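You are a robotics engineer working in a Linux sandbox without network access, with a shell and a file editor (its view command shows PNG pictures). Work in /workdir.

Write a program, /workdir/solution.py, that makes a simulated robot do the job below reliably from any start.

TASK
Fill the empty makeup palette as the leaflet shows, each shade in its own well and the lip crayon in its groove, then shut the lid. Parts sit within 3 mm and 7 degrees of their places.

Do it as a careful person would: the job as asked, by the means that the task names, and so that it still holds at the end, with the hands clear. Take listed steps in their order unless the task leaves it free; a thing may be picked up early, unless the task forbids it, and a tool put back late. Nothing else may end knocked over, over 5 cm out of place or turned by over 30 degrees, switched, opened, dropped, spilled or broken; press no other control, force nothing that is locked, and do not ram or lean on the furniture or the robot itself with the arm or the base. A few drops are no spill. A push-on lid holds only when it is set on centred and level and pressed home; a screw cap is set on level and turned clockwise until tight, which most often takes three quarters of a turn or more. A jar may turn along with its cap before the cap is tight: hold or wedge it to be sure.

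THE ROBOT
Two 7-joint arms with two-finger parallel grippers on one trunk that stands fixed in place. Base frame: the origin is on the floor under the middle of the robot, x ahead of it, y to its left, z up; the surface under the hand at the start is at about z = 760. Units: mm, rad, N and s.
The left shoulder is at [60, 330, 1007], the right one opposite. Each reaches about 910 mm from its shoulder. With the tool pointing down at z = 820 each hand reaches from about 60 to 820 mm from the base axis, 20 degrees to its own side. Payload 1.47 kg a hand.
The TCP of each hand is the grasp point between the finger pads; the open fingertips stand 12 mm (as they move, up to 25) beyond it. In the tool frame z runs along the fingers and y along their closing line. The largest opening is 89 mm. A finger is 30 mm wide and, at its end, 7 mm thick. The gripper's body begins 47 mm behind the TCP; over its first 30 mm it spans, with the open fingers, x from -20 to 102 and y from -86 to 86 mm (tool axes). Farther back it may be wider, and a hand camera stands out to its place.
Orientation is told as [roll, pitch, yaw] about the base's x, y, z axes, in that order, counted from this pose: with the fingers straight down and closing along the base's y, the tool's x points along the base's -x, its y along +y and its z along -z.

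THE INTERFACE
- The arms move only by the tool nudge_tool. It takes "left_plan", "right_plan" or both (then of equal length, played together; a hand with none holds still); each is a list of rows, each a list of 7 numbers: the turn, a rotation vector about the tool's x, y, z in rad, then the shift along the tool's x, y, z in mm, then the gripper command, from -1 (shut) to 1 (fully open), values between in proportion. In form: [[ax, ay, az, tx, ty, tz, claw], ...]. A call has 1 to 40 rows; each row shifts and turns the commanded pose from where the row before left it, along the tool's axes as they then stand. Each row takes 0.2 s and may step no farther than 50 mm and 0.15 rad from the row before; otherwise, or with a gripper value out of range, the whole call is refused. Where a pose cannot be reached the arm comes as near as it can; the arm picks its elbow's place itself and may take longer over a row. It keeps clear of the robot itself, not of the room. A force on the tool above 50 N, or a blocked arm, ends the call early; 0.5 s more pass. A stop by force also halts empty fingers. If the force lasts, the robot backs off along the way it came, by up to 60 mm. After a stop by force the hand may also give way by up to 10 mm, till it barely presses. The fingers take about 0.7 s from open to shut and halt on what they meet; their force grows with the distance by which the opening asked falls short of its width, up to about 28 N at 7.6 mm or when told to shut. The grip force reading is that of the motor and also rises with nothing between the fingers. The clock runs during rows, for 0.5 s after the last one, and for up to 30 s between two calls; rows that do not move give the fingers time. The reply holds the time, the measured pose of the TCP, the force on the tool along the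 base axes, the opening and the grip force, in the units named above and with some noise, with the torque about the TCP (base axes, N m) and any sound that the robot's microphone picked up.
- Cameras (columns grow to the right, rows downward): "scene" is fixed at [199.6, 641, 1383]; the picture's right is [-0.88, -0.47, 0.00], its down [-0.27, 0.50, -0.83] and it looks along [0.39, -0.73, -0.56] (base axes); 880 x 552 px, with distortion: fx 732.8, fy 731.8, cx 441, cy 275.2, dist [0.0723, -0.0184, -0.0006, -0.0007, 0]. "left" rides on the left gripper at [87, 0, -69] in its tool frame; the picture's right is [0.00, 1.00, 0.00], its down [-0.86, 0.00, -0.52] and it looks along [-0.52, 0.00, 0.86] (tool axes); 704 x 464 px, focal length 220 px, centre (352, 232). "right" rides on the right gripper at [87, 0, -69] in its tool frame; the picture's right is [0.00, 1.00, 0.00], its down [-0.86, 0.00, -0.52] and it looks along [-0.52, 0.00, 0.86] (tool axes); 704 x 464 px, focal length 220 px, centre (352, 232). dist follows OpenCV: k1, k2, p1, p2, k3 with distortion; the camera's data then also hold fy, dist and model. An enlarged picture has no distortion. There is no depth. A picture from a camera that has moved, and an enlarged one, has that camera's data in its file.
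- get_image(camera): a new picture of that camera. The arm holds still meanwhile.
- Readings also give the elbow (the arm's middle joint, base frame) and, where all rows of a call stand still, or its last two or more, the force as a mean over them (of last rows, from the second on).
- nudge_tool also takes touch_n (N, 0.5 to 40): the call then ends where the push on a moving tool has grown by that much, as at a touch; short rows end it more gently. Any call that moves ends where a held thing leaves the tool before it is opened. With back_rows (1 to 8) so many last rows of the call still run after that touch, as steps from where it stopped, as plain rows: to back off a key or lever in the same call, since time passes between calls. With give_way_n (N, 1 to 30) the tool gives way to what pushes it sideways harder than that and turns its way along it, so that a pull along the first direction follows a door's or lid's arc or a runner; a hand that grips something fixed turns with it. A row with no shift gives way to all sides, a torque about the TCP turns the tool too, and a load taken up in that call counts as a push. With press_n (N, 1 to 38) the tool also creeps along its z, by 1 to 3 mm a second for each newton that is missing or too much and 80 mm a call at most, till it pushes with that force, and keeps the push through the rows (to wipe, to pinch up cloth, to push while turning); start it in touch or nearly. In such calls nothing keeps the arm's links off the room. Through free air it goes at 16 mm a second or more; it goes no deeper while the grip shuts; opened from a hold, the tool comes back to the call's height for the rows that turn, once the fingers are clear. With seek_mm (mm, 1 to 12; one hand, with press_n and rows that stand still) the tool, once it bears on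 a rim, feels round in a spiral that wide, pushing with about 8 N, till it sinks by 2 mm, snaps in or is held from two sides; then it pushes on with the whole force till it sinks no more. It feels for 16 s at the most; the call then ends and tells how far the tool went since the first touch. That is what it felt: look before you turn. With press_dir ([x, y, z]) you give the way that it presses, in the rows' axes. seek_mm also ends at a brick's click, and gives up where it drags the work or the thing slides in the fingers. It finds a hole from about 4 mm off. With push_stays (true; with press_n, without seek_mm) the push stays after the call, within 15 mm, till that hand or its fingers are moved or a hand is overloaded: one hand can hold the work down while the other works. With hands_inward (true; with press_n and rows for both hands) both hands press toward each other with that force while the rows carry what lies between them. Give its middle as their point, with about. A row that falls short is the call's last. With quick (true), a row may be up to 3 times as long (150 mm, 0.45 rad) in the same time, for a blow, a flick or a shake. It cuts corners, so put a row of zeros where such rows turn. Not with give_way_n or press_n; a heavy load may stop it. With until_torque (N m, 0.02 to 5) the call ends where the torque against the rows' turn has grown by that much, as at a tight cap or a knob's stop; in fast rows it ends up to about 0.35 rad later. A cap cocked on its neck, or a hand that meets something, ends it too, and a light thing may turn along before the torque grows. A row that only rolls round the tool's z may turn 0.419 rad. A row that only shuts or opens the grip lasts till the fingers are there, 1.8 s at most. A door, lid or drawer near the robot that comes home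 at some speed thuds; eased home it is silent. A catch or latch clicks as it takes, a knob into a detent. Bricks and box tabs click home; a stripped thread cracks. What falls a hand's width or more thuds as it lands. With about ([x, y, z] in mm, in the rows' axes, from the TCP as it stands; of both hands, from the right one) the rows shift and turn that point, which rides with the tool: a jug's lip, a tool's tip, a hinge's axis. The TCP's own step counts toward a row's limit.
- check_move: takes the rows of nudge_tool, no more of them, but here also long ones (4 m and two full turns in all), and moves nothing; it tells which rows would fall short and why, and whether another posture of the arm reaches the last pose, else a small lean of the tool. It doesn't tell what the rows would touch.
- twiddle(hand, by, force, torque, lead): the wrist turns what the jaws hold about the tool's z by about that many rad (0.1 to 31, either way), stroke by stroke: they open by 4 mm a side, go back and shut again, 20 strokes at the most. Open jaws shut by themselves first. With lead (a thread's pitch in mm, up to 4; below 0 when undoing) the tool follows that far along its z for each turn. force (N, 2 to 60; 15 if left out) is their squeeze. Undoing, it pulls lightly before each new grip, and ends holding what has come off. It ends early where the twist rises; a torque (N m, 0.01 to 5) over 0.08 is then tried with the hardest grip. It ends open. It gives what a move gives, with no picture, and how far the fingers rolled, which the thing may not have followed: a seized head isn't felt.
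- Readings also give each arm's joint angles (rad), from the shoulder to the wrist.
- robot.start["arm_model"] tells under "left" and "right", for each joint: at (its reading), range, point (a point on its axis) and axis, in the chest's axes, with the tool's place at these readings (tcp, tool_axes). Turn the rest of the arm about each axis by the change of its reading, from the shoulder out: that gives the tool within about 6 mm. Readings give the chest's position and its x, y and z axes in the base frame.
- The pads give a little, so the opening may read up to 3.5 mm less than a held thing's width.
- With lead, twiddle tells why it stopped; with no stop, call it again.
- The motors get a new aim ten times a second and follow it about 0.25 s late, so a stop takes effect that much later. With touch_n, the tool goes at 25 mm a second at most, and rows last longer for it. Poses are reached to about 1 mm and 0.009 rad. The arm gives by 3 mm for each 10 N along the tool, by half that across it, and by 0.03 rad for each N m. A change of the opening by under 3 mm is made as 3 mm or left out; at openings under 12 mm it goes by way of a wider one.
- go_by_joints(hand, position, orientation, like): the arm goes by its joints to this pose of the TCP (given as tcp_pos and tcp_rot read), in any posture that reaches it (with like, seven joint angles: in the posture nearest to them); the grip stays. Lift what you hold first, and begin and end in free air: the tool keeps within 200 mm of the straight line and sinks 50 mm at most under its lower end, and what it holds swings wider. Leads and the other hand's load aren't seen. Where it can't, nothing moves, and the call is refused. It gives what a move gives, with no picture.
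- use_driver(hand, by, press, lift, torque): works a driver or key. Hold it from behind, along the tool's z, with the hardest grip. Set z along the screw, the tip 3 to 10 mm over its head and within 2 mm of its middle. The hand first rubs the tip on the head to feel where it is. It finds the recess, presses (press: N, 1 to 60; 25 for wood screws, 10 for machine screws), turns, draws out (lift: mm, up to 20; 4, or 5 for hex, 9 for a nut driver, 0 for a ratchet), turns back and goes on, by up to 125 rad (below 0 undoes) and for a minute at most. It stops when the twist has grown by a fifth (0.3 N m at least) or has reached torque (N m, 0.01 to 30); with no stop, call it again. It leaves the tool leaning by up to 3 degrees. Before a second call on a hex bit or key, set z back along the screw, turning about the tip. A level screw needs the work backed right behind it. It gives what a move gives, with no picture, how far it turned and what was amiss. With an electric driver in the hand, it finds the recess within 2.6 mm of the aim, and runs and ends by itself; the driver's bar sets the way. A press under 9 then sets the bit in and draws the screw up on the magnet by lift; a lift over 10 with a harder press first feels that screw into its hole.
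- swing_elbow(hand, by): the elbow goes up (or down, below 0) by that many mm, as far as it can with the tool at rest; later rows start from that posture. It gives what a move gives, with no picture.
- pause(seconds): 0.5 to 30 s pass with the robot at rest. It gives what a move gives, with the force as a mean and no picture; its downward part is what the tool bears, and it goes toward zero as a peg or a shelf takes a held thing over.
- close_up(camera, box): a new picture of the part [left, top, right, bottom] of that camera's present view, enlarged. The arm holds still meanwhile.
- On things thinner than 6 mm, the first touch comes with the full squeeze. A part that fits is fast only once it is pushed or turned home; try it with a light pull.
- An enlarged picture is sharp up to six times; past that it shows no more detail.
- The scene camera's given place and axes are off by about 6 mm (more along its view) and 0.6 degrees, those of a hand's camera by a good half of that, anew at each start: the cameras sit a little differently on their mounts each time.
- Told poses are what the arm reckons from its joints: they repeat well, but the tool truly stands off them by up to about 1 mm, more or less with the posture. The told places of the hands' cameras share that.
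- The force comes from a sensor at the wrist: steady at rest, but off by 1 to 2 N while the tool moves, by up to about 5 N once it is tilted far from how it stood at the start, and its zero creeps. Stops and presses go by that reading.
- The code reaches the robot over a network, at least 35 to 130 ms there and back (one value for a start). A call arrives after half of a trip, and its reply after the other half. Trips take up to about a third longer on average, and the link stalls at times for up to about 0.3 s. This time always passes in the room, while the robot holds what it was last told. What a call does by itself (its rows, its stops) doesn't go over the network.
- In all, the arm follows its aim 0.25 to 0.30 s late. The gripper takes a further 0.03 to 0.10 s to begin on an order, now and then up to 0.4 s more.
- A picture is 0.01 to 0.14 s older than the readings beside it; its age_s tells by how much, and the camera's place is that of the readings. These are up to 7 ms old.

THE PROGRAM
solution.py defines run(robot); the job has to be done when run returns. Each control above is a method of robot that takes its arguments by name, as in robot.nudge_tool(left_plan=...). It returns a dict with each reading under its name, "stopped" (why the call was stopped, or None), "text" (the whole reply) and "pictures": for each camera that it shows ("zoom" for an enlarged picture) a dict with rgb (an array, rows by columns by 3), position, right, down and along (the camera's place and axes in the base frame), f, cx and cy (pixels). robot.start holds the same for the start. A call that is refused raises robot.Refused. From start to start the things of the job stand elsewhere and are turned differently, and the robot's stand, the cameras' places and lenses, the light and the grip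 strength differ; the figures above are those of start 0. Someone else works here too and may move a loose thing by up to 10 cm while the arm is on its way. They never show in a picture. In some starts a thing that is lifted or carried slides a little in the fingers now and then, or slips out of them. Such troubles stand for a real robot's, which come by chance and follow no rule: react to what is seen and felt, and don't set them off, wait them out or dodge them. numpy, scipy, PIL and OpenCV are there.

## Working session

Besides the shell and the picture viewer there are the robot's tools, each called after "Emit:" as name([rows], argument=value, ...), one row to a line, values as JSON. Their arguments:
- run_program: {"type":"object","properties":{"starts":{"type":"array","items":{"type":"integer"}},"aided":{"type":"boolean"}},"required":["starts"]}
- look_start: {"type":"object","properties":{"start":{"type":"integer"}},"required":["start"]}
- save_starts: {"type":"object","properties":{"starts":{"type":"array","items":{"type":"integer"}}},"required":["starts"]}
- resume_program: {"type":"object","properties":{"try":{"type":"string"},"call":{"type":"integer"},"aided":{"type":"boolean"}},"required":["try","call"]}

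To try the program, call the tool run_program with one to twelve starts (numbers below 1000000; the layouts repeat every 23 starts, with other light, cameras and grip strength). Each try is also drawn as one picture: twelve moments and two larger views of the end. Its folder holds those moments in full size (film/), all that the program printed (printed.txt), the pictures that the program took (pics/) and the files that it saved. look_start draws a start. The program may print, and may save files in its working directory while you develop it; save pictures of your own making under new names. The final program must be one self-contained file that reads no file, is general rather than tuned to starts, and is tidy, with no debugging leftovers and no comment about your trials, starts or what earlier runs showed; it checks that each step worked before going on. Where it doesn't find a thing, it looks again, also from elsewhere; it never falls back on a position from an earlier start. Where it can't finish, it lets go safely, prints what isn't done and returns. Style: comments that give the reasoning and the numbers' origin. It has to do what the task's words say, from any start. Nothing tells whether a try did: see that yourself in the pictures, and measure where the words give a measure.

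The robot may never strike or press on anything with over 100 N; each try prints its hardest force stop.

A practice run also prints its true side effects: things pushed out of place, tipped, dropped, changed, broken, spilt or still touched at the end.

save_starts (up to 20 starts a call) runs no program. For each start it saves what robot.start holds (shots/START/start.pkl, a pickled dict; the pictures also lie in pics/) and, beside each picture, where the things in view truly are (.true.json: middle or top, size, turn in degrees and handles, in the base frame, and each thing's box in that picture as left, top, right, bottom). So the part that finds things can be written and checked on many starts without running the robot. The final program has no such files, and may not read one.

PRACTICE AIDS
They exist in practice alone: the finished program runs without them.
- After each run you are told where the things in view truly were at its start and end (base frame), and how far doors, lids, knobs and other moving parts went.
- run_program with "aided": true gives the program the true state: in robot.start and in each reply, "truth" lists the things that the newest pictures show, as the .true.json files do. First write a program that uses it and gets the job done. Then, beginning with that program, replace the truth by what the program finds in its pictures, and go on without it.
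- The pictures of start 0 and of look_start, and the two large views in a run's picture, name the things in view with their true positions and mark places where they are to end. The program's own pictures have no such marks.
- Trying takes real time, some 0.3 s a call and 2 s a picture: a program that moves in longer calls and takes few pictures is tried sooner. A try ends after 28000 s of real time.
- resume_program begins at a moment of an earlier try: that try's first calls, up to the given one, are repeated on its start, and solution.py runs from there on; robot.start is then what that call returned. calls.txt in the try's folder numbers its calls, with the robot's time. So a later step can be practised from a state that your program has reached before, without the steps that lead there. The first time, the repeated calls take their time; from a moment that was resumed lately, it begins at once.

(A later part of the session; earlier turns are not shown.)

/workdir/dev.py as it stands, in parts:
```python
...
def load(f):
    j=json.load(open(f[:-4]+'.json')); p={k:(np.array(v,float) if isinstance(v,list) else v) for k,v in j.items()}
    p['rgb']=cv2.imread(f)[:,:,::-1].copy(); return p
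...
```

```bash
cd /workdir; cat src/g_scene.py; cat src/z_dev.py; cat mk_res2.py
```

```text
# ---------------------------------------------------------------------------------------------
# What is known of the table, and getting to know it
# ---------------------------------------------------------------------------------------------

HIGH = 965.0            # from here the fingertips pass 20 mm over the upright lid's tab
SAME_SHADE = 0.4        # in white light, a pan and its drawing differ by less
NEAR_ITS_PLACE = (8, 8, 0.7, 0.004, 0.004, 0.05)    # the palette slides easily, but stays level


class Scene:
    def __init__(self, robot):
        self.robot = robot
        self.arms = {hand: Arm(robot, hand) for hand in SIDE}
        self.case = self.leaflet = None
        self.lid = LID_OPEN
        self.shades = None      # the shade that belongs in each well,
        self.slack = np.full(len(WELLS), SAME_SHADE)    # and how far from that its part may look
        self.loose = []         # the parts that lie about or are held
        self.seated = {}        # the part in each filled well
        self.surveyed = []      # the poses at which a tumbled pan was looked for

    def deck(self, margin=0.0, top=0.0):
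        return Solid(self.case, (-CASE_HALF[0], -CASE_HALF[1], BOARD - DECK), (*CASE_HALF, top), margin)

    def on_deck(self, part):
        return self.deck().distances(part.pose[None, :3, 3] - 7 * EZ)[0] < 16 and part.pose[2, 3] > DECK - 3

    def lid_solids(self, angle, margin):
        pose = lid_pose(self.case, angle)
        return [Solid(pose, (-LID_LENGTH, -CASE_HALF[1], 0), (0, CASE_HALF[1], LID_THICKNESS), margin),
                Solid(pose, (-LID_LENGTH - TAB_LENGTH, -TAB_HALF, 0), (-LID_LENGTH, TAB_HALF, LID_THICKNESS), margin)]

    def solids(self, without=(), margin=1.0, lid=None):
        """All that is in the way. The margins cover what isn't known of each thing and of the hand."""
        solids = [Solid(np.eye(4), (0, -900, TABLE - 50), (1200, 900, TABLE))]
        if self.case is not None:
            solids.append(self.deck(margin - 1))
            if "lid" not in without:
                solids += self.lid_solids(self.lid if lid is None else lid, margin + 3)
        if self.leaflet is not None:
            solids.append(Solid(self.leaflet, *LEAFLET_BOX, margin + 3))
        solids += [Solid.of_part(WELLS[well][0], seat_of(self.case, well), margin) for well in self.seated]
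        return solids + [Solid.of_part(part.kind, part.pose, margin) for part in self.loose if part not in without]

    def bodies(self, without=()):
        """What a loose part can't lie in. The palette reaches only up to its wells' floor."""
        table, _, *others = self.solids(without, margin=0)
        return [table, self.deck(top=-WELL_DEPTH), *others]

    def follow(self, arm, goal):
        """Go to a stance by a clear way."""
        points = hand_points(arm.opening)
        if arm.part is not None:
            points = np.vstack([hand_points(breadth(arm.part.kind)), apply(arm.held, part_points(arm.part.kind))])
        route = find_route(arm.hand, arm.aim, goal, points, self.solids(without=[arm.part], margin=4))
        if route is None:
            raise Trouble(f"there is no clear way for the {arm.hand} hand")
        arm.travel(route, 45 if arm.part is None else 30)

    def park(self, arm):
        """Put a hand high and out at its own side."""
        place = np.array([400, 440 * SIDE[arm.hand], 1020.0])
        if np.linalg.norm(arm.aim[:3] - place) > 10:
            middle = middle_yaw(arm.hand, place)
            self.follow(arm, np.r_[place, middle + np.clip(arm.aim[3] - middle, -2.6, 2.6), 0, 0])

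    def go(self, arm, pose):
        """Go to a pose by a clear way, with the other hand out of it."""
        for other in self.arms.values():
            # Only near its shoulder can an arm bring a wound-up elbow back on top.
            if other is not arm or (arm.splay > 1.3 and arm.part is None):
                self.park(other)
        self.follow(arm, stance_of(arm.hand, pose))

    def overlook(self, point, zoom, offset=(20, 0), z=HIGH, yaw=0.0, pitch=0.0, hands=tuple(SIDE)):
        """A picture of a point from about `offset` beside it. The camera rides 87 mm behind the tool."""
        options = []
        for hand, back, turned, lean in itertools.product(hands, (-50, 0, 50, 100), (0, 0.3, 0.6, 0.9), (0, 0.2, 0.4)):
            place = np.array([point[0] + offset[0] - back, point[1] + offset[1], z])
            sideways = np.cross(unit((place - SHOULDER[hand]) * (1, 1, 0)), EZ)
            axes = turn(lean * sideways) @ turn((yaw + turned) * SIDE[hand] * EZ) @ turn(pitch * EY) @ DOWN
            stance = stance_of(hand, frame(place, axes))
            # The hand stays with its camera toward the robot, so that it needn't spin between pictures.
            spin = abs(stance[3] - (yaw + turned) * SIDE[hand]) > 1
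            awkward = abs(back) / 40 + turned + 4 * lean + crossing(hand, place) / 100 + 10 * spin
            cost = strain(hand, stance)[0] + awkward + 8 * (not self.arms[hand].sees(frame(place, axes), point))
            options.append((cost, hand, stance))
        for cost, hand, stance in sorted(options, key=lambda option: option[0]):
            arm = self.arms[hand]
            if np.isfinite(cost) and room_round(stance, hand_points(arm.opening), self.solids())[0] >= AMPLE:
                self.go(arm, poses_of(stance)[0])
                return arm.look(point, zoom)
        raise OutOfReach("there is no place to look from")

    def find_case(self):
        """Find the palette anywhere on the table."""
        def views():
            if self.case is None:
                yield from (arm.first_view for arm in self.arms.values())
            else:
                yield self.overlook(self.case[:3, 3], 1.5, offset=(-20, 0), z=1000)
            for x, y in ((620, 0), (680, -120), (680, 120), (520, -120), (520, 120)):
                yield self.overlook((x, y, DECK), 1.3, offset=(-60, 0), z=1000)

        # A palette that is nearly full looks much the same from both sides, but it won't have turned far.
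        angles = np.radians(np.arange(0, 360, 4))
        if self.seated:
            angles = yaw_of(self.case) + np.radians(np.arange(-60, 61, 4))
        for view in views():
            rough = search_case(view, self.seated, angles)
            pose = fit_case(view, rough, self.seated, (20, 20, 5, 0.01, 0.01, 0.3))
            if pose is not None:
                self.case = level(*pose[:2, 3], DECK, yaw_of(pose))
                return
        raise Trouble("the palette isn't in sight")

    def track_case(self, view, filled, hiding=()):
        """The palette's pose as this close picture shows it, or None."""
        above = [part for part in self.loose if part.pose[2, 3] > DECK + 4]
        hiding = [*hiding, *(Solid.of_part(part.kind, part.pose, 1.0) for part in above)]
        pose = fit_case(view, self.case, filled, NEAR_ITS_PLACE, (8, 5, 3, 2, 1.2, 1.0), hiding)
        if pose is None:
            say("   no case")
            return None
        say("   case", *diff(self.case, pose))
        self.case = level(*pose[:2, 3], DECK, yaw_of(pose))
        return level(*pose[:3, 3], yaw_of(pose))

    def find_lid(self):
        """Measure how far the lid stands open. From a little to one side its frame isn't seen edge-on."""
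        for offset in ((-20, -90), (-20, 90), (-90, -30), (50, 30)):
            angle = lid_angle(self.overlook(apply(self.case, (80, 0, 70)), 1.5, offset, z=1030), self.case)
            if angle is not None:
                self.lid = angle
                return
        raise Trouble("the lid isn't seen to stand open")

    def calibrate_cameras(self):
        """Look at the palette from three places with each hand, one of them with the hand turned."""
        sightings = {hand: [] for hand in SIDE}
        for hand, side in SIDE.items():
            for offset, z, yaw in (((-20, 130), 1000, 0), ((-20, -30), 1000, 0), ((0, 10), HIGH, 1.5),
                                   ((-40, 60), HIGH, 0.8), ((20, 60), HIGH, 1.2)):
                if len(sightings[hand]) < 3:
                    view = self.overlook(self.case[:3, 3], 2.0, (offset[0], offset[1] * side), z, yaw, hands=[hand])
                    rough = search_case(view, (), yaw_of(self.case) + np.radians((-3, 0, 3)))
                    pose = fit_case(view, rough, (), (20, 20, 10, 0.03, 0.03, 0.1))
                    if pose is not None:
                        sightings[hand].append((view.told, inverse(view.pose) @ pose))
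            if len(sightings[hand]) < 3:
                raise Trouble("the palette isn't where it was")
        case, mounts, worst = calibrate(sightings, self.case)
        say("  calibrated", worst)
        if worst > 3:   # twice what the arms' own error explains
            raise Trouble("the palette moved between the pictures")
        self.case = case
        for hand, mount in mounts.items():
            self.arms[hand].mount = mount

    def read_leaflet(self):
        """Read the leaflet behind the palette. From high up the lid's glass doesn't mirror the table."""
        behind = self.case[:3, 3] + (170, 0, 70)
        best = None
        for hand, offset, z in (("right", (-190, -20), 1040), ("right", (-150, -70), 1060), ("left", (-190, 10), 1040),
                                ("right", (-230, -120), 1000), ("left", (-150, 90), 1080)):
            place = search_drawing(self.overlook(behind, 1.8, offset, z, pitch=-0.35, hands=[hand]), self.case)
            reading = read_drawing(self.arms[hand].look(place, 5), place)
            say("  leaflet", reading and reading[0], reading and reading[1][:3, 3] - self.case[:3, 3])
            best = max(filter(None, (best, reading)), key=lambda found: found[0], default=None)
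            if best and best[0] > 0.88:     # with less, the lid's frame covers one edge of the drawing
                break
        if best is None:
            raise Trouble("the leaflet can't be read")
        _, self.leaflet, colours = best
        self.shades = [shade(colour) for colour in colours] + [np.zeros(2)]

    def match(self, parts, wells):
        """Share parts out among wells, all at once. Gives {well: (part, how far off its shade is)}."""
        costs = np.array([[np.square(part.shade - self.shades[well]).sum() * (0.25 if part.burnt else 1)
                           + 100 * (part.kind != WELLS[well][0]) for well in wells] for part in parts])
        pairs = zip(*linear_sum_assignment(costs.reshape(len(parts), len(wells))))
        return {wells[j]: (parts[i], np.sqrt(costs[i, j])) for i, j in pairs if costs[i, j] < 100}

    def empty_wells(self):
        return [well for well in range(len(WELLS)) if well not in self.seated]

    def allotted(self):
        """The loose part that belongs in each empty well."""
        return {well: part for well, (part, _) in self.match(self.loose, self.empty_wells()).items()}

    def wanting(self):
        """The empty wells for which no part of the right shade is known."""
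        matched = self.match(self.loose, self.empty_wells())
        return [well for well in self.empty_wells() if well not in matched or matched[well][1] > self.slack[well]]

    def note(self, found):
        """Add a sighting to what is known."""
        if any(np.linalg.norm(found.pose[:3, 3] - seat_of(self.case, well)[:3, 3]) < 8 for well in self.seated):
            return
        if not TABLE + 2 < found.pose[2, 3] < DECK + 30 or found.tumbled:
            return
        for part in self.loose:
            if part.kind == found.kind and (gap(part.pose, found.pose) < 14 or part.kind == "crayon"):
                part.absorb(found)
                return
        self.loose.append(found)

    def recognise(self, part, seen):
        """Take a sighting for this part, unless it is of another shade or shows another part. Gives whether it is."""
        others = [other.pose[:3, 3] for other in (*self.loose, *self.seated.values()) if other is not part]
        if seen is None or not seen.may_be(part) or any(np.linalg.norm(seen.pose[:3, 3] - at) < 10 for at in others):
            return False
        part.absorb(seen)
        return True

    def look_at(self, part):
        """Look at a part from above. Gives whether it still lies about there."""
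        for offset in ((20, 0), (-30, 40), (70, -40)):
            view = self.overlook(part.pose[:3, 3], 3.3, offset)
            if self.recognise(part, fit_part(view, part.kind, part.pose, hiding=[self.deck()])):
                return True
        return False

    def survey(self, part):
        """Measure what may be a tumbled pan from three sides. Gives whether it is one."""
        self.surveyed.append(part.pose)
        place, solids = part.pose[:3, 3], self.bodies(without=[part])
        for arm in self.arms.values():
            arm.opening = WIDEST    # shut fingers may hide it

        def hidden(offset):
            eye = apply(poses_of([*place[:2] + offset, HIGH, 0, 0, 0])[0], self.arms["left"].camera[:3, 3])
            return not in_sight(place[None], eye, self.lid_solids(self.lid, 12), 180)[0]

        offsets = sorted(((-70, 0), (60, 130), (60, -130), (-70, 130), (-70, -130)), key=hidden)[:3]
        views = [self.overlook(place, 3.3, offset) for offset in offsets]
        _, pose = fit_tumbled(views, part.colours * len(views), part.kind, place, solids)
        # Gloss changes its colour from view to view, so it is fitted again with the colours seen there.
        colours = [view.colour(frame(pose[:3, 3]), 5) for view in views]
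        score, pose = fit_tumbled(views, colours, part.kind, pose[:3, 3], solids)
        say("  tumbled", score, pose[:3, 3], np.degrees(tilt_of(pose)))
        # As no line shows, the upper face is taken for the bottom. That is checked once it is turned.
        part.pose = pose if pose[2, 2] < 0 else pose @ frame(axes=turn(np.pi * EX))
        return score > SILHOUETTE_SEEN and sum(part.may_be(Part(part.kind, pose, c, 0)) for c in colours) >= 2

    def search_tumbled(self, well, patches):
        """Look for a pan that shows no silver line, among pairs of (view, plain patch) that no part explains."""
        kind, solids = WELLS[well][0], self.bodies()
        known = [*self.loose, *self.seated.values()]
        likely = []
        for view, (place, _, colour) in patches:
            part = Part(kind, frame(place), colour, 0)
            explained = any(gap(part.pose, other.pose) < 20 and part.may_be(other) for other in known)
            if not explained and (part.burnt or np.linalg.norm(part.shade - self.shades[well]) < self.slack[well]):
                part.quality, part.pose = fit_tumbled([view], [colour], kind, place, solids)
                if part.quality > SILHOUETTE_SEEN:
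                    likely.append(part)
        # The best come first, but places that were surveyed before give way to the others.
        likely.sort(key=lambda part: 0.1 * sum(gap(part.pose, pose) < 15 for pose in self.surveyed) - part.quality)
        say("  likely", well, [(part.pose[:3, 3].round().tolist(), round(float(part.quality), 2)) for part in likely])
        chosen = []
        for part in likely:
            if len(chosen) < 8 and all(gap(part.pose, other.pose) > 15 for other in chosen):
                chosen.append(part)
        for part in chosen:
            with contextlib.suppress(OutOfReach):
                if self.survey(part):
                    self.loose.append(part)
                    return

    def scan_patch(self, middle, offset):
        """Note the parts round a place on the table. Gives the pairs of (view, plain patch) there."""
        half = (66, 95)     # a little more than half the patches' spacing
        view = self.overlook((*middle, BOARD + 10), 3.3, offset)
        patches = plain_patches(view, middle, half)
        for pan in search_pans(view, patches):
            self.note(pan)
        rough = rough_crayon(view, middle, half) if CRAYON_WELL in self.wanting() else None
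        if rough is not None:
            crayon = best_seen([fit_crayon(self.overlook(rough[:3, 3], 3.3, offset), rough)])
            if crayon is not None:
                self.note(crayon)
        return [(view, patch) for patch in patches]

    def scan(self, near=None):
        """Look for loose parts patch by patch; with `near`, nearest first and no longer than needed.

        A pan's silver line shows from about 3 pixels a mm on, which makes a patch 110 by 170 mm.
        Each round covers more ground, from other places.
        """
        rounds = (((-168, -56, 56), (-252, -84, 84, 252), (20, 0)),
                  ((-220, -110, 0, 110), (-336, -168, 0, 168, 336), (-30, 40)),
                  ((-168, -56, 56, 168), (-420, -252, -84, 84, 252, 420), (70, -40)))
        for xs, ys, offset in rounds:
            middles = [self.case[:2, 3] + (x, y) for i, y in enumerate(ys) for x in xs[::(-1) ** i]]
            if near is not None:
                middles.sort(key=lambda middle: np.linalg.norm((middle - near[:2]) / (110, 170)))
            patches = []
            for middle in middles:
                with contextlib.suppress(OutOfReach):
                    patches += self.scan_patch(middle, offset)
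                if near is not None and not self.wanting():
                    return
            say("  round done", {w: round(float(o), 2) for w, (_, o) in sorted(self.match(self.loose, self.empty_wells()).items())}, len(self.loose))
            for well in self.wanting():
                if near is not None and well != CRAYON_WELL and well not in self.allotted():
                    self.search_tumbled(well, patches)
            if not self.wanting():
                return
            near = self.case[:3, 3] if near is None else near

    def find_parts(self):
        """The first search. It tells how far the light shifts each pan's shade, which later ones allow for."""
        self.scan()
        for well, (_, off) in self.match(self.loose, self.empty_wells()).items():
            self.slack[well] = max(SAME_SHADE, off + 0.15)


# ---- development only ----
LOG = []
_look, _fit_part, _fit_case, _search_pans, _run, _lid_angle = Arm.look, fit_part, fit_case, search_pans, run, lid_angle
_count = [0]


def diff(a, b):
    e = inverse(a) @ b
    return e[:3, 3], np.degrees(turn_vector(e[:3, :3]))


def news(reply, options):
    items = ["    stop: " + reply["stopped"][:110]] if reply["stopped"] and "touch_n" not in options else []
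    return items + [f"    {line} {reply['time']}" for line in reply["text"].splitlines() if "heard" in line]


def say(*items):
    if not items:
        return
    with open("say.txt", "a") as file:
        print(*(np.round(item, 2) if isinstance(item, (float, np.ndarray, np.floating)) else item for item in items), file=file)


def _dev_look(self, point, zoom):
    close_up, got = self.robot.close_up, {}

    class Spy:
        def close_up(_, **k):
            got.update(close_up(**k))
            return got
    robot, self.robot = self.robot, Spy()
    try:
        view = _look(self, point, zoom)
    finally:
        self.robot = robot
    view.info = dict(index=_count[0], hand=self.hand, mount=self.mount, tcp=self.pose, width=self.width, truth=got.get("truth"), time=self.reply["time"])
    _count[0] += 1
    return view


def _plain(solids):
    return [(s.pose, s.half, s.margin, s.cylinder) for s in solids]


def _caller():
    import sys
    return sys._getframe(2).f_code.co_name + "/" + sys._getframe(3).f_code.co_name


def fit_part(view, kind, rough, spread=ANYHOW, hiding=()):
    r = _fit_part(view, kind, rough, spread, hiding)
    LOG.append(dict(what="part", by=_caller(), view=getattr(view, "info", None), kind=kind, rough=rough, spread=spread, hiding=_plain(hiding),
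                    result=r and (r.pose, r.quality, r.colours[0])))
    return r


def fit_case(view, rough, filled=(), spread=LYING, reaches=(10, 7, 4, 2, 1.2), hiding=()):
    r = _fit_case(view, rough, filled, spread, reaches, hiding)
    LOG.append(dict(what="case", by=_caller(), view=getattr(view, "info", None), rough=rough, filled=list(filled), spread=spread, reaches=reaches,
                    hiding=_plain(hiding), result=r))
    return r


def search_pans(view, patches):
    r = _search_pans(view, patches)
    LOG.append(dict(what="search", by=_caller(), view=view.info, patches=patches, result=[(p.kind, p.pose, p.quality, p.colours[0]) for p in r]))
    return r


def lid_angle(view, case):
    r = _lid_angle(view, case)
    LOG.append(dict(what="lid", by=_caller(), view=view.info, case=case, result=r))
    return r


def run(robot):
    import pickle
    np.set_printoptions(suppress=True, precision=2, linewidth=200)
    Arm.look = _dev_look
    try:
        _run(robot)
    finally:
        pickle.dump(LOG, open("dump.pkl", "wb"))
"""solution.py that goes on with the job from the middle of a run: run prefix, seated wells"""
import sys
from lg import *
r=Run(sys.argv[1]); sc=scene_of(r); seated=eval(sys.argv[2]); stop=int(sys.argv[3])
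mounts={x['view']['hand']:x['view']['mount'].tolist() for x in r.log if x['view']}
open('solution.py','w').write(open('core.py').read()+f'''

def _run(robot):
    pics = {{}}
    for h in SIDE:
        got = robot.get_image(camera=h); pics.update(got["pictures"])
    class R:
        start = dict(robot.pause(seconds=0.5), pictures=pics)
        def __getattr__(s, k): return getattr(robot, k)
    job = Job(R()); job.case = np.array({sc.case.tolist()}); job.leaflet = np.array({sc.leaflet.tolist()})
    job.seated = {{w: Part(WELLS[w][0], seat_of(job.case, w), np.full(3, 255.), 3) for w in {seated}}}
    for h, m in {mounts}.items():
        job.arms[h].mount = np.array(m); job.arms[h].opening = job.arms[h].width
    job.empty_hands()
    t0, overlook = R.start["time"], job.overlook
    def capped(*a, **k):
        if max(arm.reply["time"] for arm in job.arms.values()) > t0 + 1200: raise SystemExit
        return overlook(*a, **k)
    job.overlook = capped
    for step in (job.find_case, job.read_leaflet, job.find_lid, lambda: job.scan(job.case[:3, 3])):
        job.persist(step)
    print(job.persist(lambda: {stop} in job.seated or job.fill({stop}), lambda: {stop} in job.seated, tries=8))
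''')
```

```bash
cd /workdir; ls runs/062_start205/pics | sed -n 50,110p | tr '\n' ' '; echo; python3 - <<'E'
import json,glob,numpy as np
fs=sorted(glob.glob('runs/062_start205/pics/*.json'))
print(len(fs))
for f in fs[25:75]:
    j=json.load(open(f))
    if f==fs[25]: print(j)
    print(f.split('/')[-1], np.round(j['position']), np.round(j['along'],2), round(j['f']))
E
cat mont.py | head -30
```

```text
061_zoom.png 063_zoom.json 063_zoom.png 068_zoom.json 068_zoom.png 072_zoom.json 072_zoom.png 074_zoom.json 074_zoom.png 077_zoom.json 077_zoom.png 081_zoom.json 081_zoom.png 083_zoom.json 083_zoom.png 087_zoom.json 087_zoom.png 089_zoom.json 089_zoom.png 093_zoom.json 093_zoom.png 097_zoom.json 097_zoom.png 099_zoom.json 099_zoom.png 1001_zoom.json 1001_zoom.png 1008_zoom.json 1008_zoom.png 1014_zoom.json 1014_zoom.png 1021_zoom.json 1021_zoom.png 1023_zoom.json 1023_zoom.png 1030_zoom.json 1030_zoom.png 1038_zoom.json 1038_zoom.png 103_zoom.json 103_zoom.png 1045_zoom.json 1045_zoom.png 1052_zoom.json 1052_zoom.png 1059_zoom.json 1059_zoom.png 105_zoom.json 105_zoom.png 1070_zoom.json 1070_zoom.png 1081_zoom.json 1081_zoom.png 1093_zoom.json 1093_zoom.png 109_zoom.json 109_zoom.png 1100_zoom.json 1100_zoom.png 1107_zoom.json 1107_zoom.png 
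269
{'position': [470.3, 68.5, 1032.9], 'right': [-0.0024, 1.0, -0.0016], 'down': [0.8544, 0.0029, 0.5196], 'along': [0.5196, -0.0002, -0.8544], 'f': 724.9, 'cx': 455.7, 'cy': 325.8, 'age_s': 0.025}
063_zoom.json [ 470.   68. 1033.] [ 0.52 -0.   -0.85] 725
068_zoom.json [ 472.  -98. 1033.] [ 0.52 -0.   -0.85] 725
072_zoom.json [ 474.  210. 1033.] [ 0.49  0.15 -0.86] 725
074_zoom.json [ 360.   68. 1033.] [ 0.52  0.   -0.85] 725
077_zoom.json [ 580.   68. 1033.] [ 0.52  0.   -0.85] 728
081_zoom.json [ 582.  -98. 1033.] [ 0.52 -0.   -0.86] 725
083_zoom.json [ 362.  -98. 1034.] [ 0.52 -0.   -0.86] 725
087_zoom.json [ 585.  211. 1033.] [ 0.49  0.15 -0.86] 728
089_zoom.json [ 365.  211. 1033.] [ 0.49  0.15 -0.86] 728
093_zoom.json [ 476. -242. 1034.] [ 0.49 -0.15 -0.86] 728
097_zoom.json [ 486.  355. 1032.] [ 0.43  0.29 -0.85] 728
099_zoom.json [ 250.   68. 1032.] [ 0.52  0.   -0.86] 728
1001_zoom.json [735. 356. 997.] [ 0.72  0.32 -0.61] 725
1008_zoom.json [ 685. -379. 1001.] [ 0.72 -0.33 -0.61] 725
1014_zoom.json [404.  55. 902.] [ 0.49 -0.16 -0.86] 768
1021_zoom.json [ 418.   28. 1033.] [ 0.51 -0.   -0.86] 728
1023_zoom.json [ 368.   68. 1033.] [ 0.51 -0.   -0.86] 725
1030_zoom.json [ 468.  -10. 1035.] [ 0.52 -0.   -0.85] 725
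1038_zoom.json [ 465.  112. 1033.] [ 0.51 -0.   -0.86] 725
103_zoom.json [ 366. -241. 1034.] [ 0.5  -0.16 -0.85] 725
1045_zoom.json [ 466.  -54. 1035.] [ 0.52  0.   -0.86] 725
1052_zoom.json [ 352.  112. 1032.] [ 0.52 -0.   -0.85] 725
1059_zoom.json [ 354.  -53. 1035.] [ 0.52 -0.   -0.85] 728
105_zoom.json [ 586. -241. 1033.] [ 0.5  -0.16 -0.85] 725
1070_zoom.json [ 577.  111. 1032.] [ 0.52 -0.   -0.86] 725
1081_zoom.json [ 578.  -54. 1035.] [ 0.52  0.   -0.85] 725
1093_zoom.json [ 471.  254. 1033.] [ 0.49  0.15 -0.86] 728
109_zoom.json [ 375.  356. 1033.] [ 0.43  0.29 -0.86] 725
1100_zoom.json [ 470. -197. 1034.] [ 0.49 -0.15 -0.86] 725
1107_zoom.json [ 358.  255. 1033.] [ 0.49  0.15 -0.86] 725
1118_zoom.json [ 358. -197. 1035.] [ 0.5  -0.15 -0.85] 725
111_zoom.json [ 596.  356. 1032.] [ 0.43  0.29 -0.86] 725
1129_zoom.json [ 582.  254. 1032.] [ 0.49  0.15 -0.86] 725
1140_zoom.json [ 582. -196. 1035.] [ 0.5  -0.16 -0.85] 725
1148_zoom.json [ 293.   98. 1033.] [ 0.51 -0.   -0.86] 725
1150_zoom.json [ 427.  202. 1033.] [ 0.49  0.15 -0.86] 725
1157_zoom.json [ 423.  -32. 1035.] [ 0.52  0.   -0.86] 728
115_zoom.json [ 252.  -99. 1034.] [ 0.52  0.   -0.86] 725
1164_zoom.json [ 400.   28. 1068.] [ 0.52 -0.   -0.86] 253
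1187_zoom.json [ 409.   29. 1033.] [ 0.52  0.   -0.85] 725
118_zoom.json [ 250.  236. 1033.] [ 0.52  0.   -0.86] 725
1191_zoom.json [392.  29. 900.] [ 0.5  -0.   -0.86] 768
1199_zoom.json [535.  -9. 897.] [ 0.52  0.   -0.86] 528
1207_zoom.json [ 555.  150. 1034.] [ 0.52 -0.   -0.85] 792
1209_zoom.json [577. -58. 897.] [-0.5   0.17 -0.85] 768
1216_zoom.json [661. 119. 897.] [-0.52 -0.   -0.86] 527
122_zoom.json [ 256. -242. 1035.] [ 0.49 -0.16 -0.86] 725
1230_zoom.json [ 510.  -42. 1037.] [ 0.52  0.   -0.85] 791
1237_zoom.json [433. 157. 895.] [ 0.37  0.4  -0.84] 768
1244_zoom.json [ 480.   28. 1067.] [ 0.52 -0.   -0.85] 330
import cv2,numpy as np,sys
def mont(ims,cols,scale=1.0):
    ims=[cv2.resize(i,None,fx=scale,fy=scale,interpolation=cv2.INTER_AREA if scale<1 else cv2.INTER_CUBIC) for i in ims]
    h=max(i.shape[0] for i in ims); w=max(i.shape[1] for i in ims)
    rows=(len(ims)+cols-1)//cols
    out=np.zeros((rows*h,cols*w,3),np.uint8)
    for k,i in enumerate(ims):
        if i.ndim==2: i=cv2.cvtColor(i,cv2.COLOR_GRAY2BGR)
        out[(k//cols)*h:(k//cols)*h+i.shape[0],(k%cols)*w:(k%cols)*w+i.shape[1]]=i
    return out
```

```bash
cd /workdir; python3 - <<'E'
import json,glob,numpy as np
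fs=sorted(glob.glob('runs/062_start205/pics/*.json'),key=lambda f:int(f.split('/')[-1].split('_')[0]))
for f in fs[:110]:
    j=json.load(open(f))
    print(f.split('/')[-1], np.round(j['position']), np.round(j['along'],2), round(j['f']))
E
ls runs/062_start205/film
```

```text
000_left.json [ 315.  230. 1144.] [ 0.52 -0.   -0.86] 220
000_scene.json [ -72.  892. 1550.] [ 0.5  -0.65 -0.57] 733
000_right.json [ 281. -136. 1172.] [ 0.52 -0.   -0.86] 220
004_zoom.json [ 477.  161. 1068.] [ 0.52 -0.   -0.86] 441
006_zoom.json [ 478.    0. 1068.] [ 0.52 -0.   -0.86] 441
009_zoom.json [ 579.  -45. 1034.] [ 0.04  0.51 -0.86] 441
015_zoom.json [ 478.  -99. 1068.] [ 0.52 -0.   -0.86] 441
017_zoom.json [ 478.   61. 1068.] [ 0.52 -0.   -0.86] 441
020_zoom.json [ 578.  106. 1033.] [ 0.04 -0.52 -0.86] 441
023_zoom.json [ 463.   10. 1075.] [ 0.78 -0.   -0.63] 396
024_zoom.json [ 463.   10. 1075.] [ 0.78 -0.   -0.63] 1099
026_zoom.json [ 550.  -66. 1081.] [ 0.67  0.07 -0.74] 330
028_zoom.json [ 357. -197. 1034.] [ 0.49 -0.15 -0.86] 725
031_zoom.json [ 470. -198. 1033.] [ 0.49 -0.15 -0.86] 725
033_zoom.json [ 581. -198. 1033.] [ 0.49 -0.15 -0.86] 725
036_zoom.json [ 577.  -55. 1033.] [ 0.52 -0.   -0.86] 728
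038_zoom.json [ 466.  -55. 1034.] [ 0.52  0.   -0.86] 725
040_zoom.json [ 354.  -55. 1034.] [ 0.52 -0.   -0.86] 725
043_zoom.json [ 382.  -75. 1034.] [ 0.52 -0.   -0.86] 725
048_zoom.json [ 352.  113. 1033.] [ 0.52 -0.   -0.85] 725
050_zoom.json [ 464.  113. 1033.] [ 0.52 -0.   -0.86] 725
052_zoom.json [ 576.  113. 1033.] [ 0.52 -0.   -0.86] 728
055_zoom.json [ 580.  255. 1033.] [ 0.49  0.15 -0.86] 725
058_zoom.json [ 468.  255. 1033.] [ 0.49  0.15 -0.86] 728
061_zoom.json [ 356.  255. 1033.] [ 0.49  0.15 -0.86] 728
063_zoom.json [ 470.   68. 1033.] [ 0.52 -0.   -0.85] 725
068_zoom.json [ 472.  -98. 1033.] [ 0.52 -0.   -0.85] 725
072_zoom.json [ 474.  210. 1033.] [ 0.49  0.15 -0.86] 725
074_zoom.json [ 360.   68. 1033.] [ 0.52  0.   -0.85] 725
077_zoom.json [ 580.   68. 1033.] [ 0.52  0.   -0.85] 728
081_zoom.json [ 582.  -98. 1033.] [ 0.52 -0.   -0.86] 725
083_zoom.json [ 362.  -98. 1034.] [ 0.52 -0.   -0.86] 725
087_zoom.json [ 585.  211. 1033.] [ 0.49  0.15 -0.86] 728
089_zoom.json [ 365.  211. 1033.] [ 0.49  0.15 -0.86] 728
093_zoom.json [ 476. -242. 1034.] [ 0.49 -0.15 -0.86] 728
097_zoom.json [ 486.  355. 1032.] [ 0.43  0.29 -0.85] 728
099_zoom.json [ 250.   68. 1032.] [ 0.52  0.   -0.86] 728
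103_zoom.json [ 366. -241. 1034.] [ 0.5  -0.16 -0.85] 725
105_zoom.json [ 586. -241. 1033.] [ 0.5  -0.16 -0.85] 725
109_zoom.json [ 375.  356. 1033.] [ 0.43  0.29 -0.86] 725
111_zoom.json [ 596.  356. 1032.] [ 0.43  0.29 -0.86] 725
115_zoom.json [ 252.  -99. 1034.] [ 0.52  0.   -0.86] 725
118_zoom.json [ 250.  236. 1033.] [ 0.52  0.   -0.86] 725
122_zoom.json [ 256. -242. 1035.] [ 0.49 -0.16 -0.86] 725
125_zoom.json [ 266.  356. 1033.] [ 0.43  0.29 -0.86] 728
128_zoom.json [ 420.   74. 1033.] [ 0.52 -0.   -0.86] 728
130_zoom.json [ 554.  179. 1033.] [ 0.49  0.15 -0.86] 725
134_zoom.json [ 551.  -55. 1033.] [ 0.52 -0.01 -0.85] 725
138_zoom.json [ 421.  116. 1033.] [ 0.52  0.   -0.85] 725
140_zoom.json [ 555.  220. 1033.] [ 0.49  0.15 -0.86] 728
144_zoom.json [ 552.  -14. 1033.] [ 0.52 -0.   -0.85] 725
146_zoom.json [ 498.  -32. 1034.] [ 0.52 -0.   -0.85] 725
149_zoom.json [ 615.  101. 1016.] [ 0.67 -0.05 -0.74] 725
153_zoom.json [ 620. -139. 1018.] [ 0.65 -0.11 -0.75] 725
156_zoom.json [ 421.   32. 1033.] [ 0.52  0.   -0.86] 725
159_zoom.json [ 555.  138. 1033.] [ 0.49  0.15 -0.86] 728
162_zoom.json [ 552.  -96. 1034.] [ 0.52 -0.   -0.86] 728
166_zoom.json [ 465.   33. 1033.] [ 0.52 -0.   -0.86] 725
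168_zoom.json [ 598.  138. 1033.] [ 0.5   0.15 -0.86] 728
171_zoom.json [ 586. -100. 1016.] [ 0.67  0.06 -0.74] 728
175_zoom.json [ 465.   75. 1034.] [ 0.52 -0.   -0.86] 728
177_zoom.json [ 599.  179. 1033.] [ 0.49  0.15 -0.86] 725
180_zoom.json [ 586.  -59. 1017.] [ 0.66  0.06 -0.75] 728
184_zoom.json [ 496.  119. 1034.] [ 0.52  0.   -0.86] 725
186_zoom.json [ 630.  224. 1033.] [ 0.49  0.15 -0.86] 728
189_zoom.json [610. -18. 998.] [ 0.78  0.13 -0.61] 725
193_zoom.json [ 370.   76. 1033.] [ 0.52  0.   -0.86] 728
195_zoom.json [ 505.  181. 1034.] [ 0.49  0.15 -0.86] 725
198_zoom.json [ 503.  -53. 1034.] [ 0.52  0.   -0.85] 725
200_zoom.json [ 516.  -95. 1034.] [ 0.52  0.   -0.85] 728
202_zoom.json [ 618.  -99. 1017.] [ 0.67  0.06 -0.74] 725
206_zoom.json [ 614.   76. 1016.] [ 0.67 -0.06 -0.74] 725
208_zoom.json [ 513.   72. 1033.] [ 0.52  0.   -0.86] 725
211_zoom.json [ 632. -237. 1034.] [ 0.5  -0.15 -0.85] 728
213_zoom.json [ 520. -237. 1034.] [ 0.5  -0.16 -0.85] 725
221_zoom.json [ 517.  214. 1033.] [ 0.5   0.16 -0.85] 725
223_zoom.json [ 630.  215. 1033.] [ 0.49  0.16 -0.85] 728
226_zoom.json [ 404.  -94. 1035.] [ 0.52 -0.   -0.86] 725
228_zoom.json [ 671. -101.  997.] [ 0.8   0.09 -0.6 ] 728
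232_zoom.json [669.  79. 997.] [ 0.79 -0.1  -0.6 ] 725
234_zoom.json [ 401.   72. 1033.] [ 0.52  0.   -0.85] 728
241_zoom.json [ 734. -215. 1004.] [ 0.73 -0.27 -0.63] 725
248_zoom.json [ 408. -237. 1035.] [ 0.5  -0.15 -0.85] 728
255_zoom.json [ 405.  214. 1033.] [ 0.5   0.15 -0.85] 725
257_zoom.json [671. 218. 998.] [ 0.79  0.12 -0.6 ] 725
269_zoom.json [ 531. -382. 1035.] [ 0.43 -0.29 -0.86] 725
272_zoom.json [ 643. -381. 1035.] [ 0.43 -0.29 -0.86] 728
280_zoom.json [ 641.  360. 1033.] [ 0.43  0.29 -0.86] 725
286_zoom.json [ 528.  360. 1033.] [ 0.43  0.29 -0.86] 725
298_zoom.json [ 419. -382. 1036.] [ 0.43 -0.29 -0.85] 725
304_zoom.json [ 684. -379. 1000.] [ 0.72 -0.33 -0.61] 725
311_zoom.json [732. 358. 999.] [ 0.72  0.33 -0.61] 725
314_zoom.json [ 417.  359. 1033.] [ 0.43  0.29 -0.85] 725
317_zoom.json [ 499.   76. 1033.] [ 0.52  0.   -0.86] 725
319_zoom.json [ 621.  183. 1017.] [ 0.65  0.13 -0.75] 725
326_zoom.json [ 619.  -57. 1018.] [ 0.66  0.06 -0.75] 728
334_zoom.json [ 467.  115. 1033.] [ 0.52  0.   -0.86] 725
336_zoom.json [ 601.  220. 1034.] [ 0.49  0.16 -0.86] 725
343_zoom.json [ 588.  -18. 1018.] [ 0.66  0.07 -0.75] 728
349_zoom.json [ 228.  -78. 1035.] [ 0.52 -0.   -0.85] 725
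357_zoom.json [ 356.   50. 1033.] [ 0.52  0.   -0.85] 728
368_zoom.json [ 358. -209. 1035.] [ 0.52 -0.   -0.86] 725
376_zoom.json [629.  79. 996.] [ 0.8 -0.1 -0.6] 725
384_zoom.json [ 684. -165. 1000.] [ 0.79 -0.09 -0.61] 725
387_zoom.json [ 624. -161. 1035.] [ 0.49 -0.15 -0.86] 725
393_zoom.json [ 228.  -60. 1035.] [ 0.52 -0.   -0.86] 728
401_zoom.json [ 356.   69. 1033.] [ 0.52  0.01 -0.85] 725
412_zoom.json [ 358. -189. 1035.] [ 0.52 -0.   -0.86] 725
420_zoom.json [ 486.   28. 1034.] [ 0.51  0.   -0.86] 725
422_zoom.json [ 608.  136. 1018.] [ 0.65  0.11 -0.75] 725
00_0s.png
01_47s.png
02_98s.png
03_196s.png
04_310s.png
05_489s.png
06_818s.png
07_1009s.png
08_1243s.png
09_1531s.png
10_1903s.png
11_2312s.png
```

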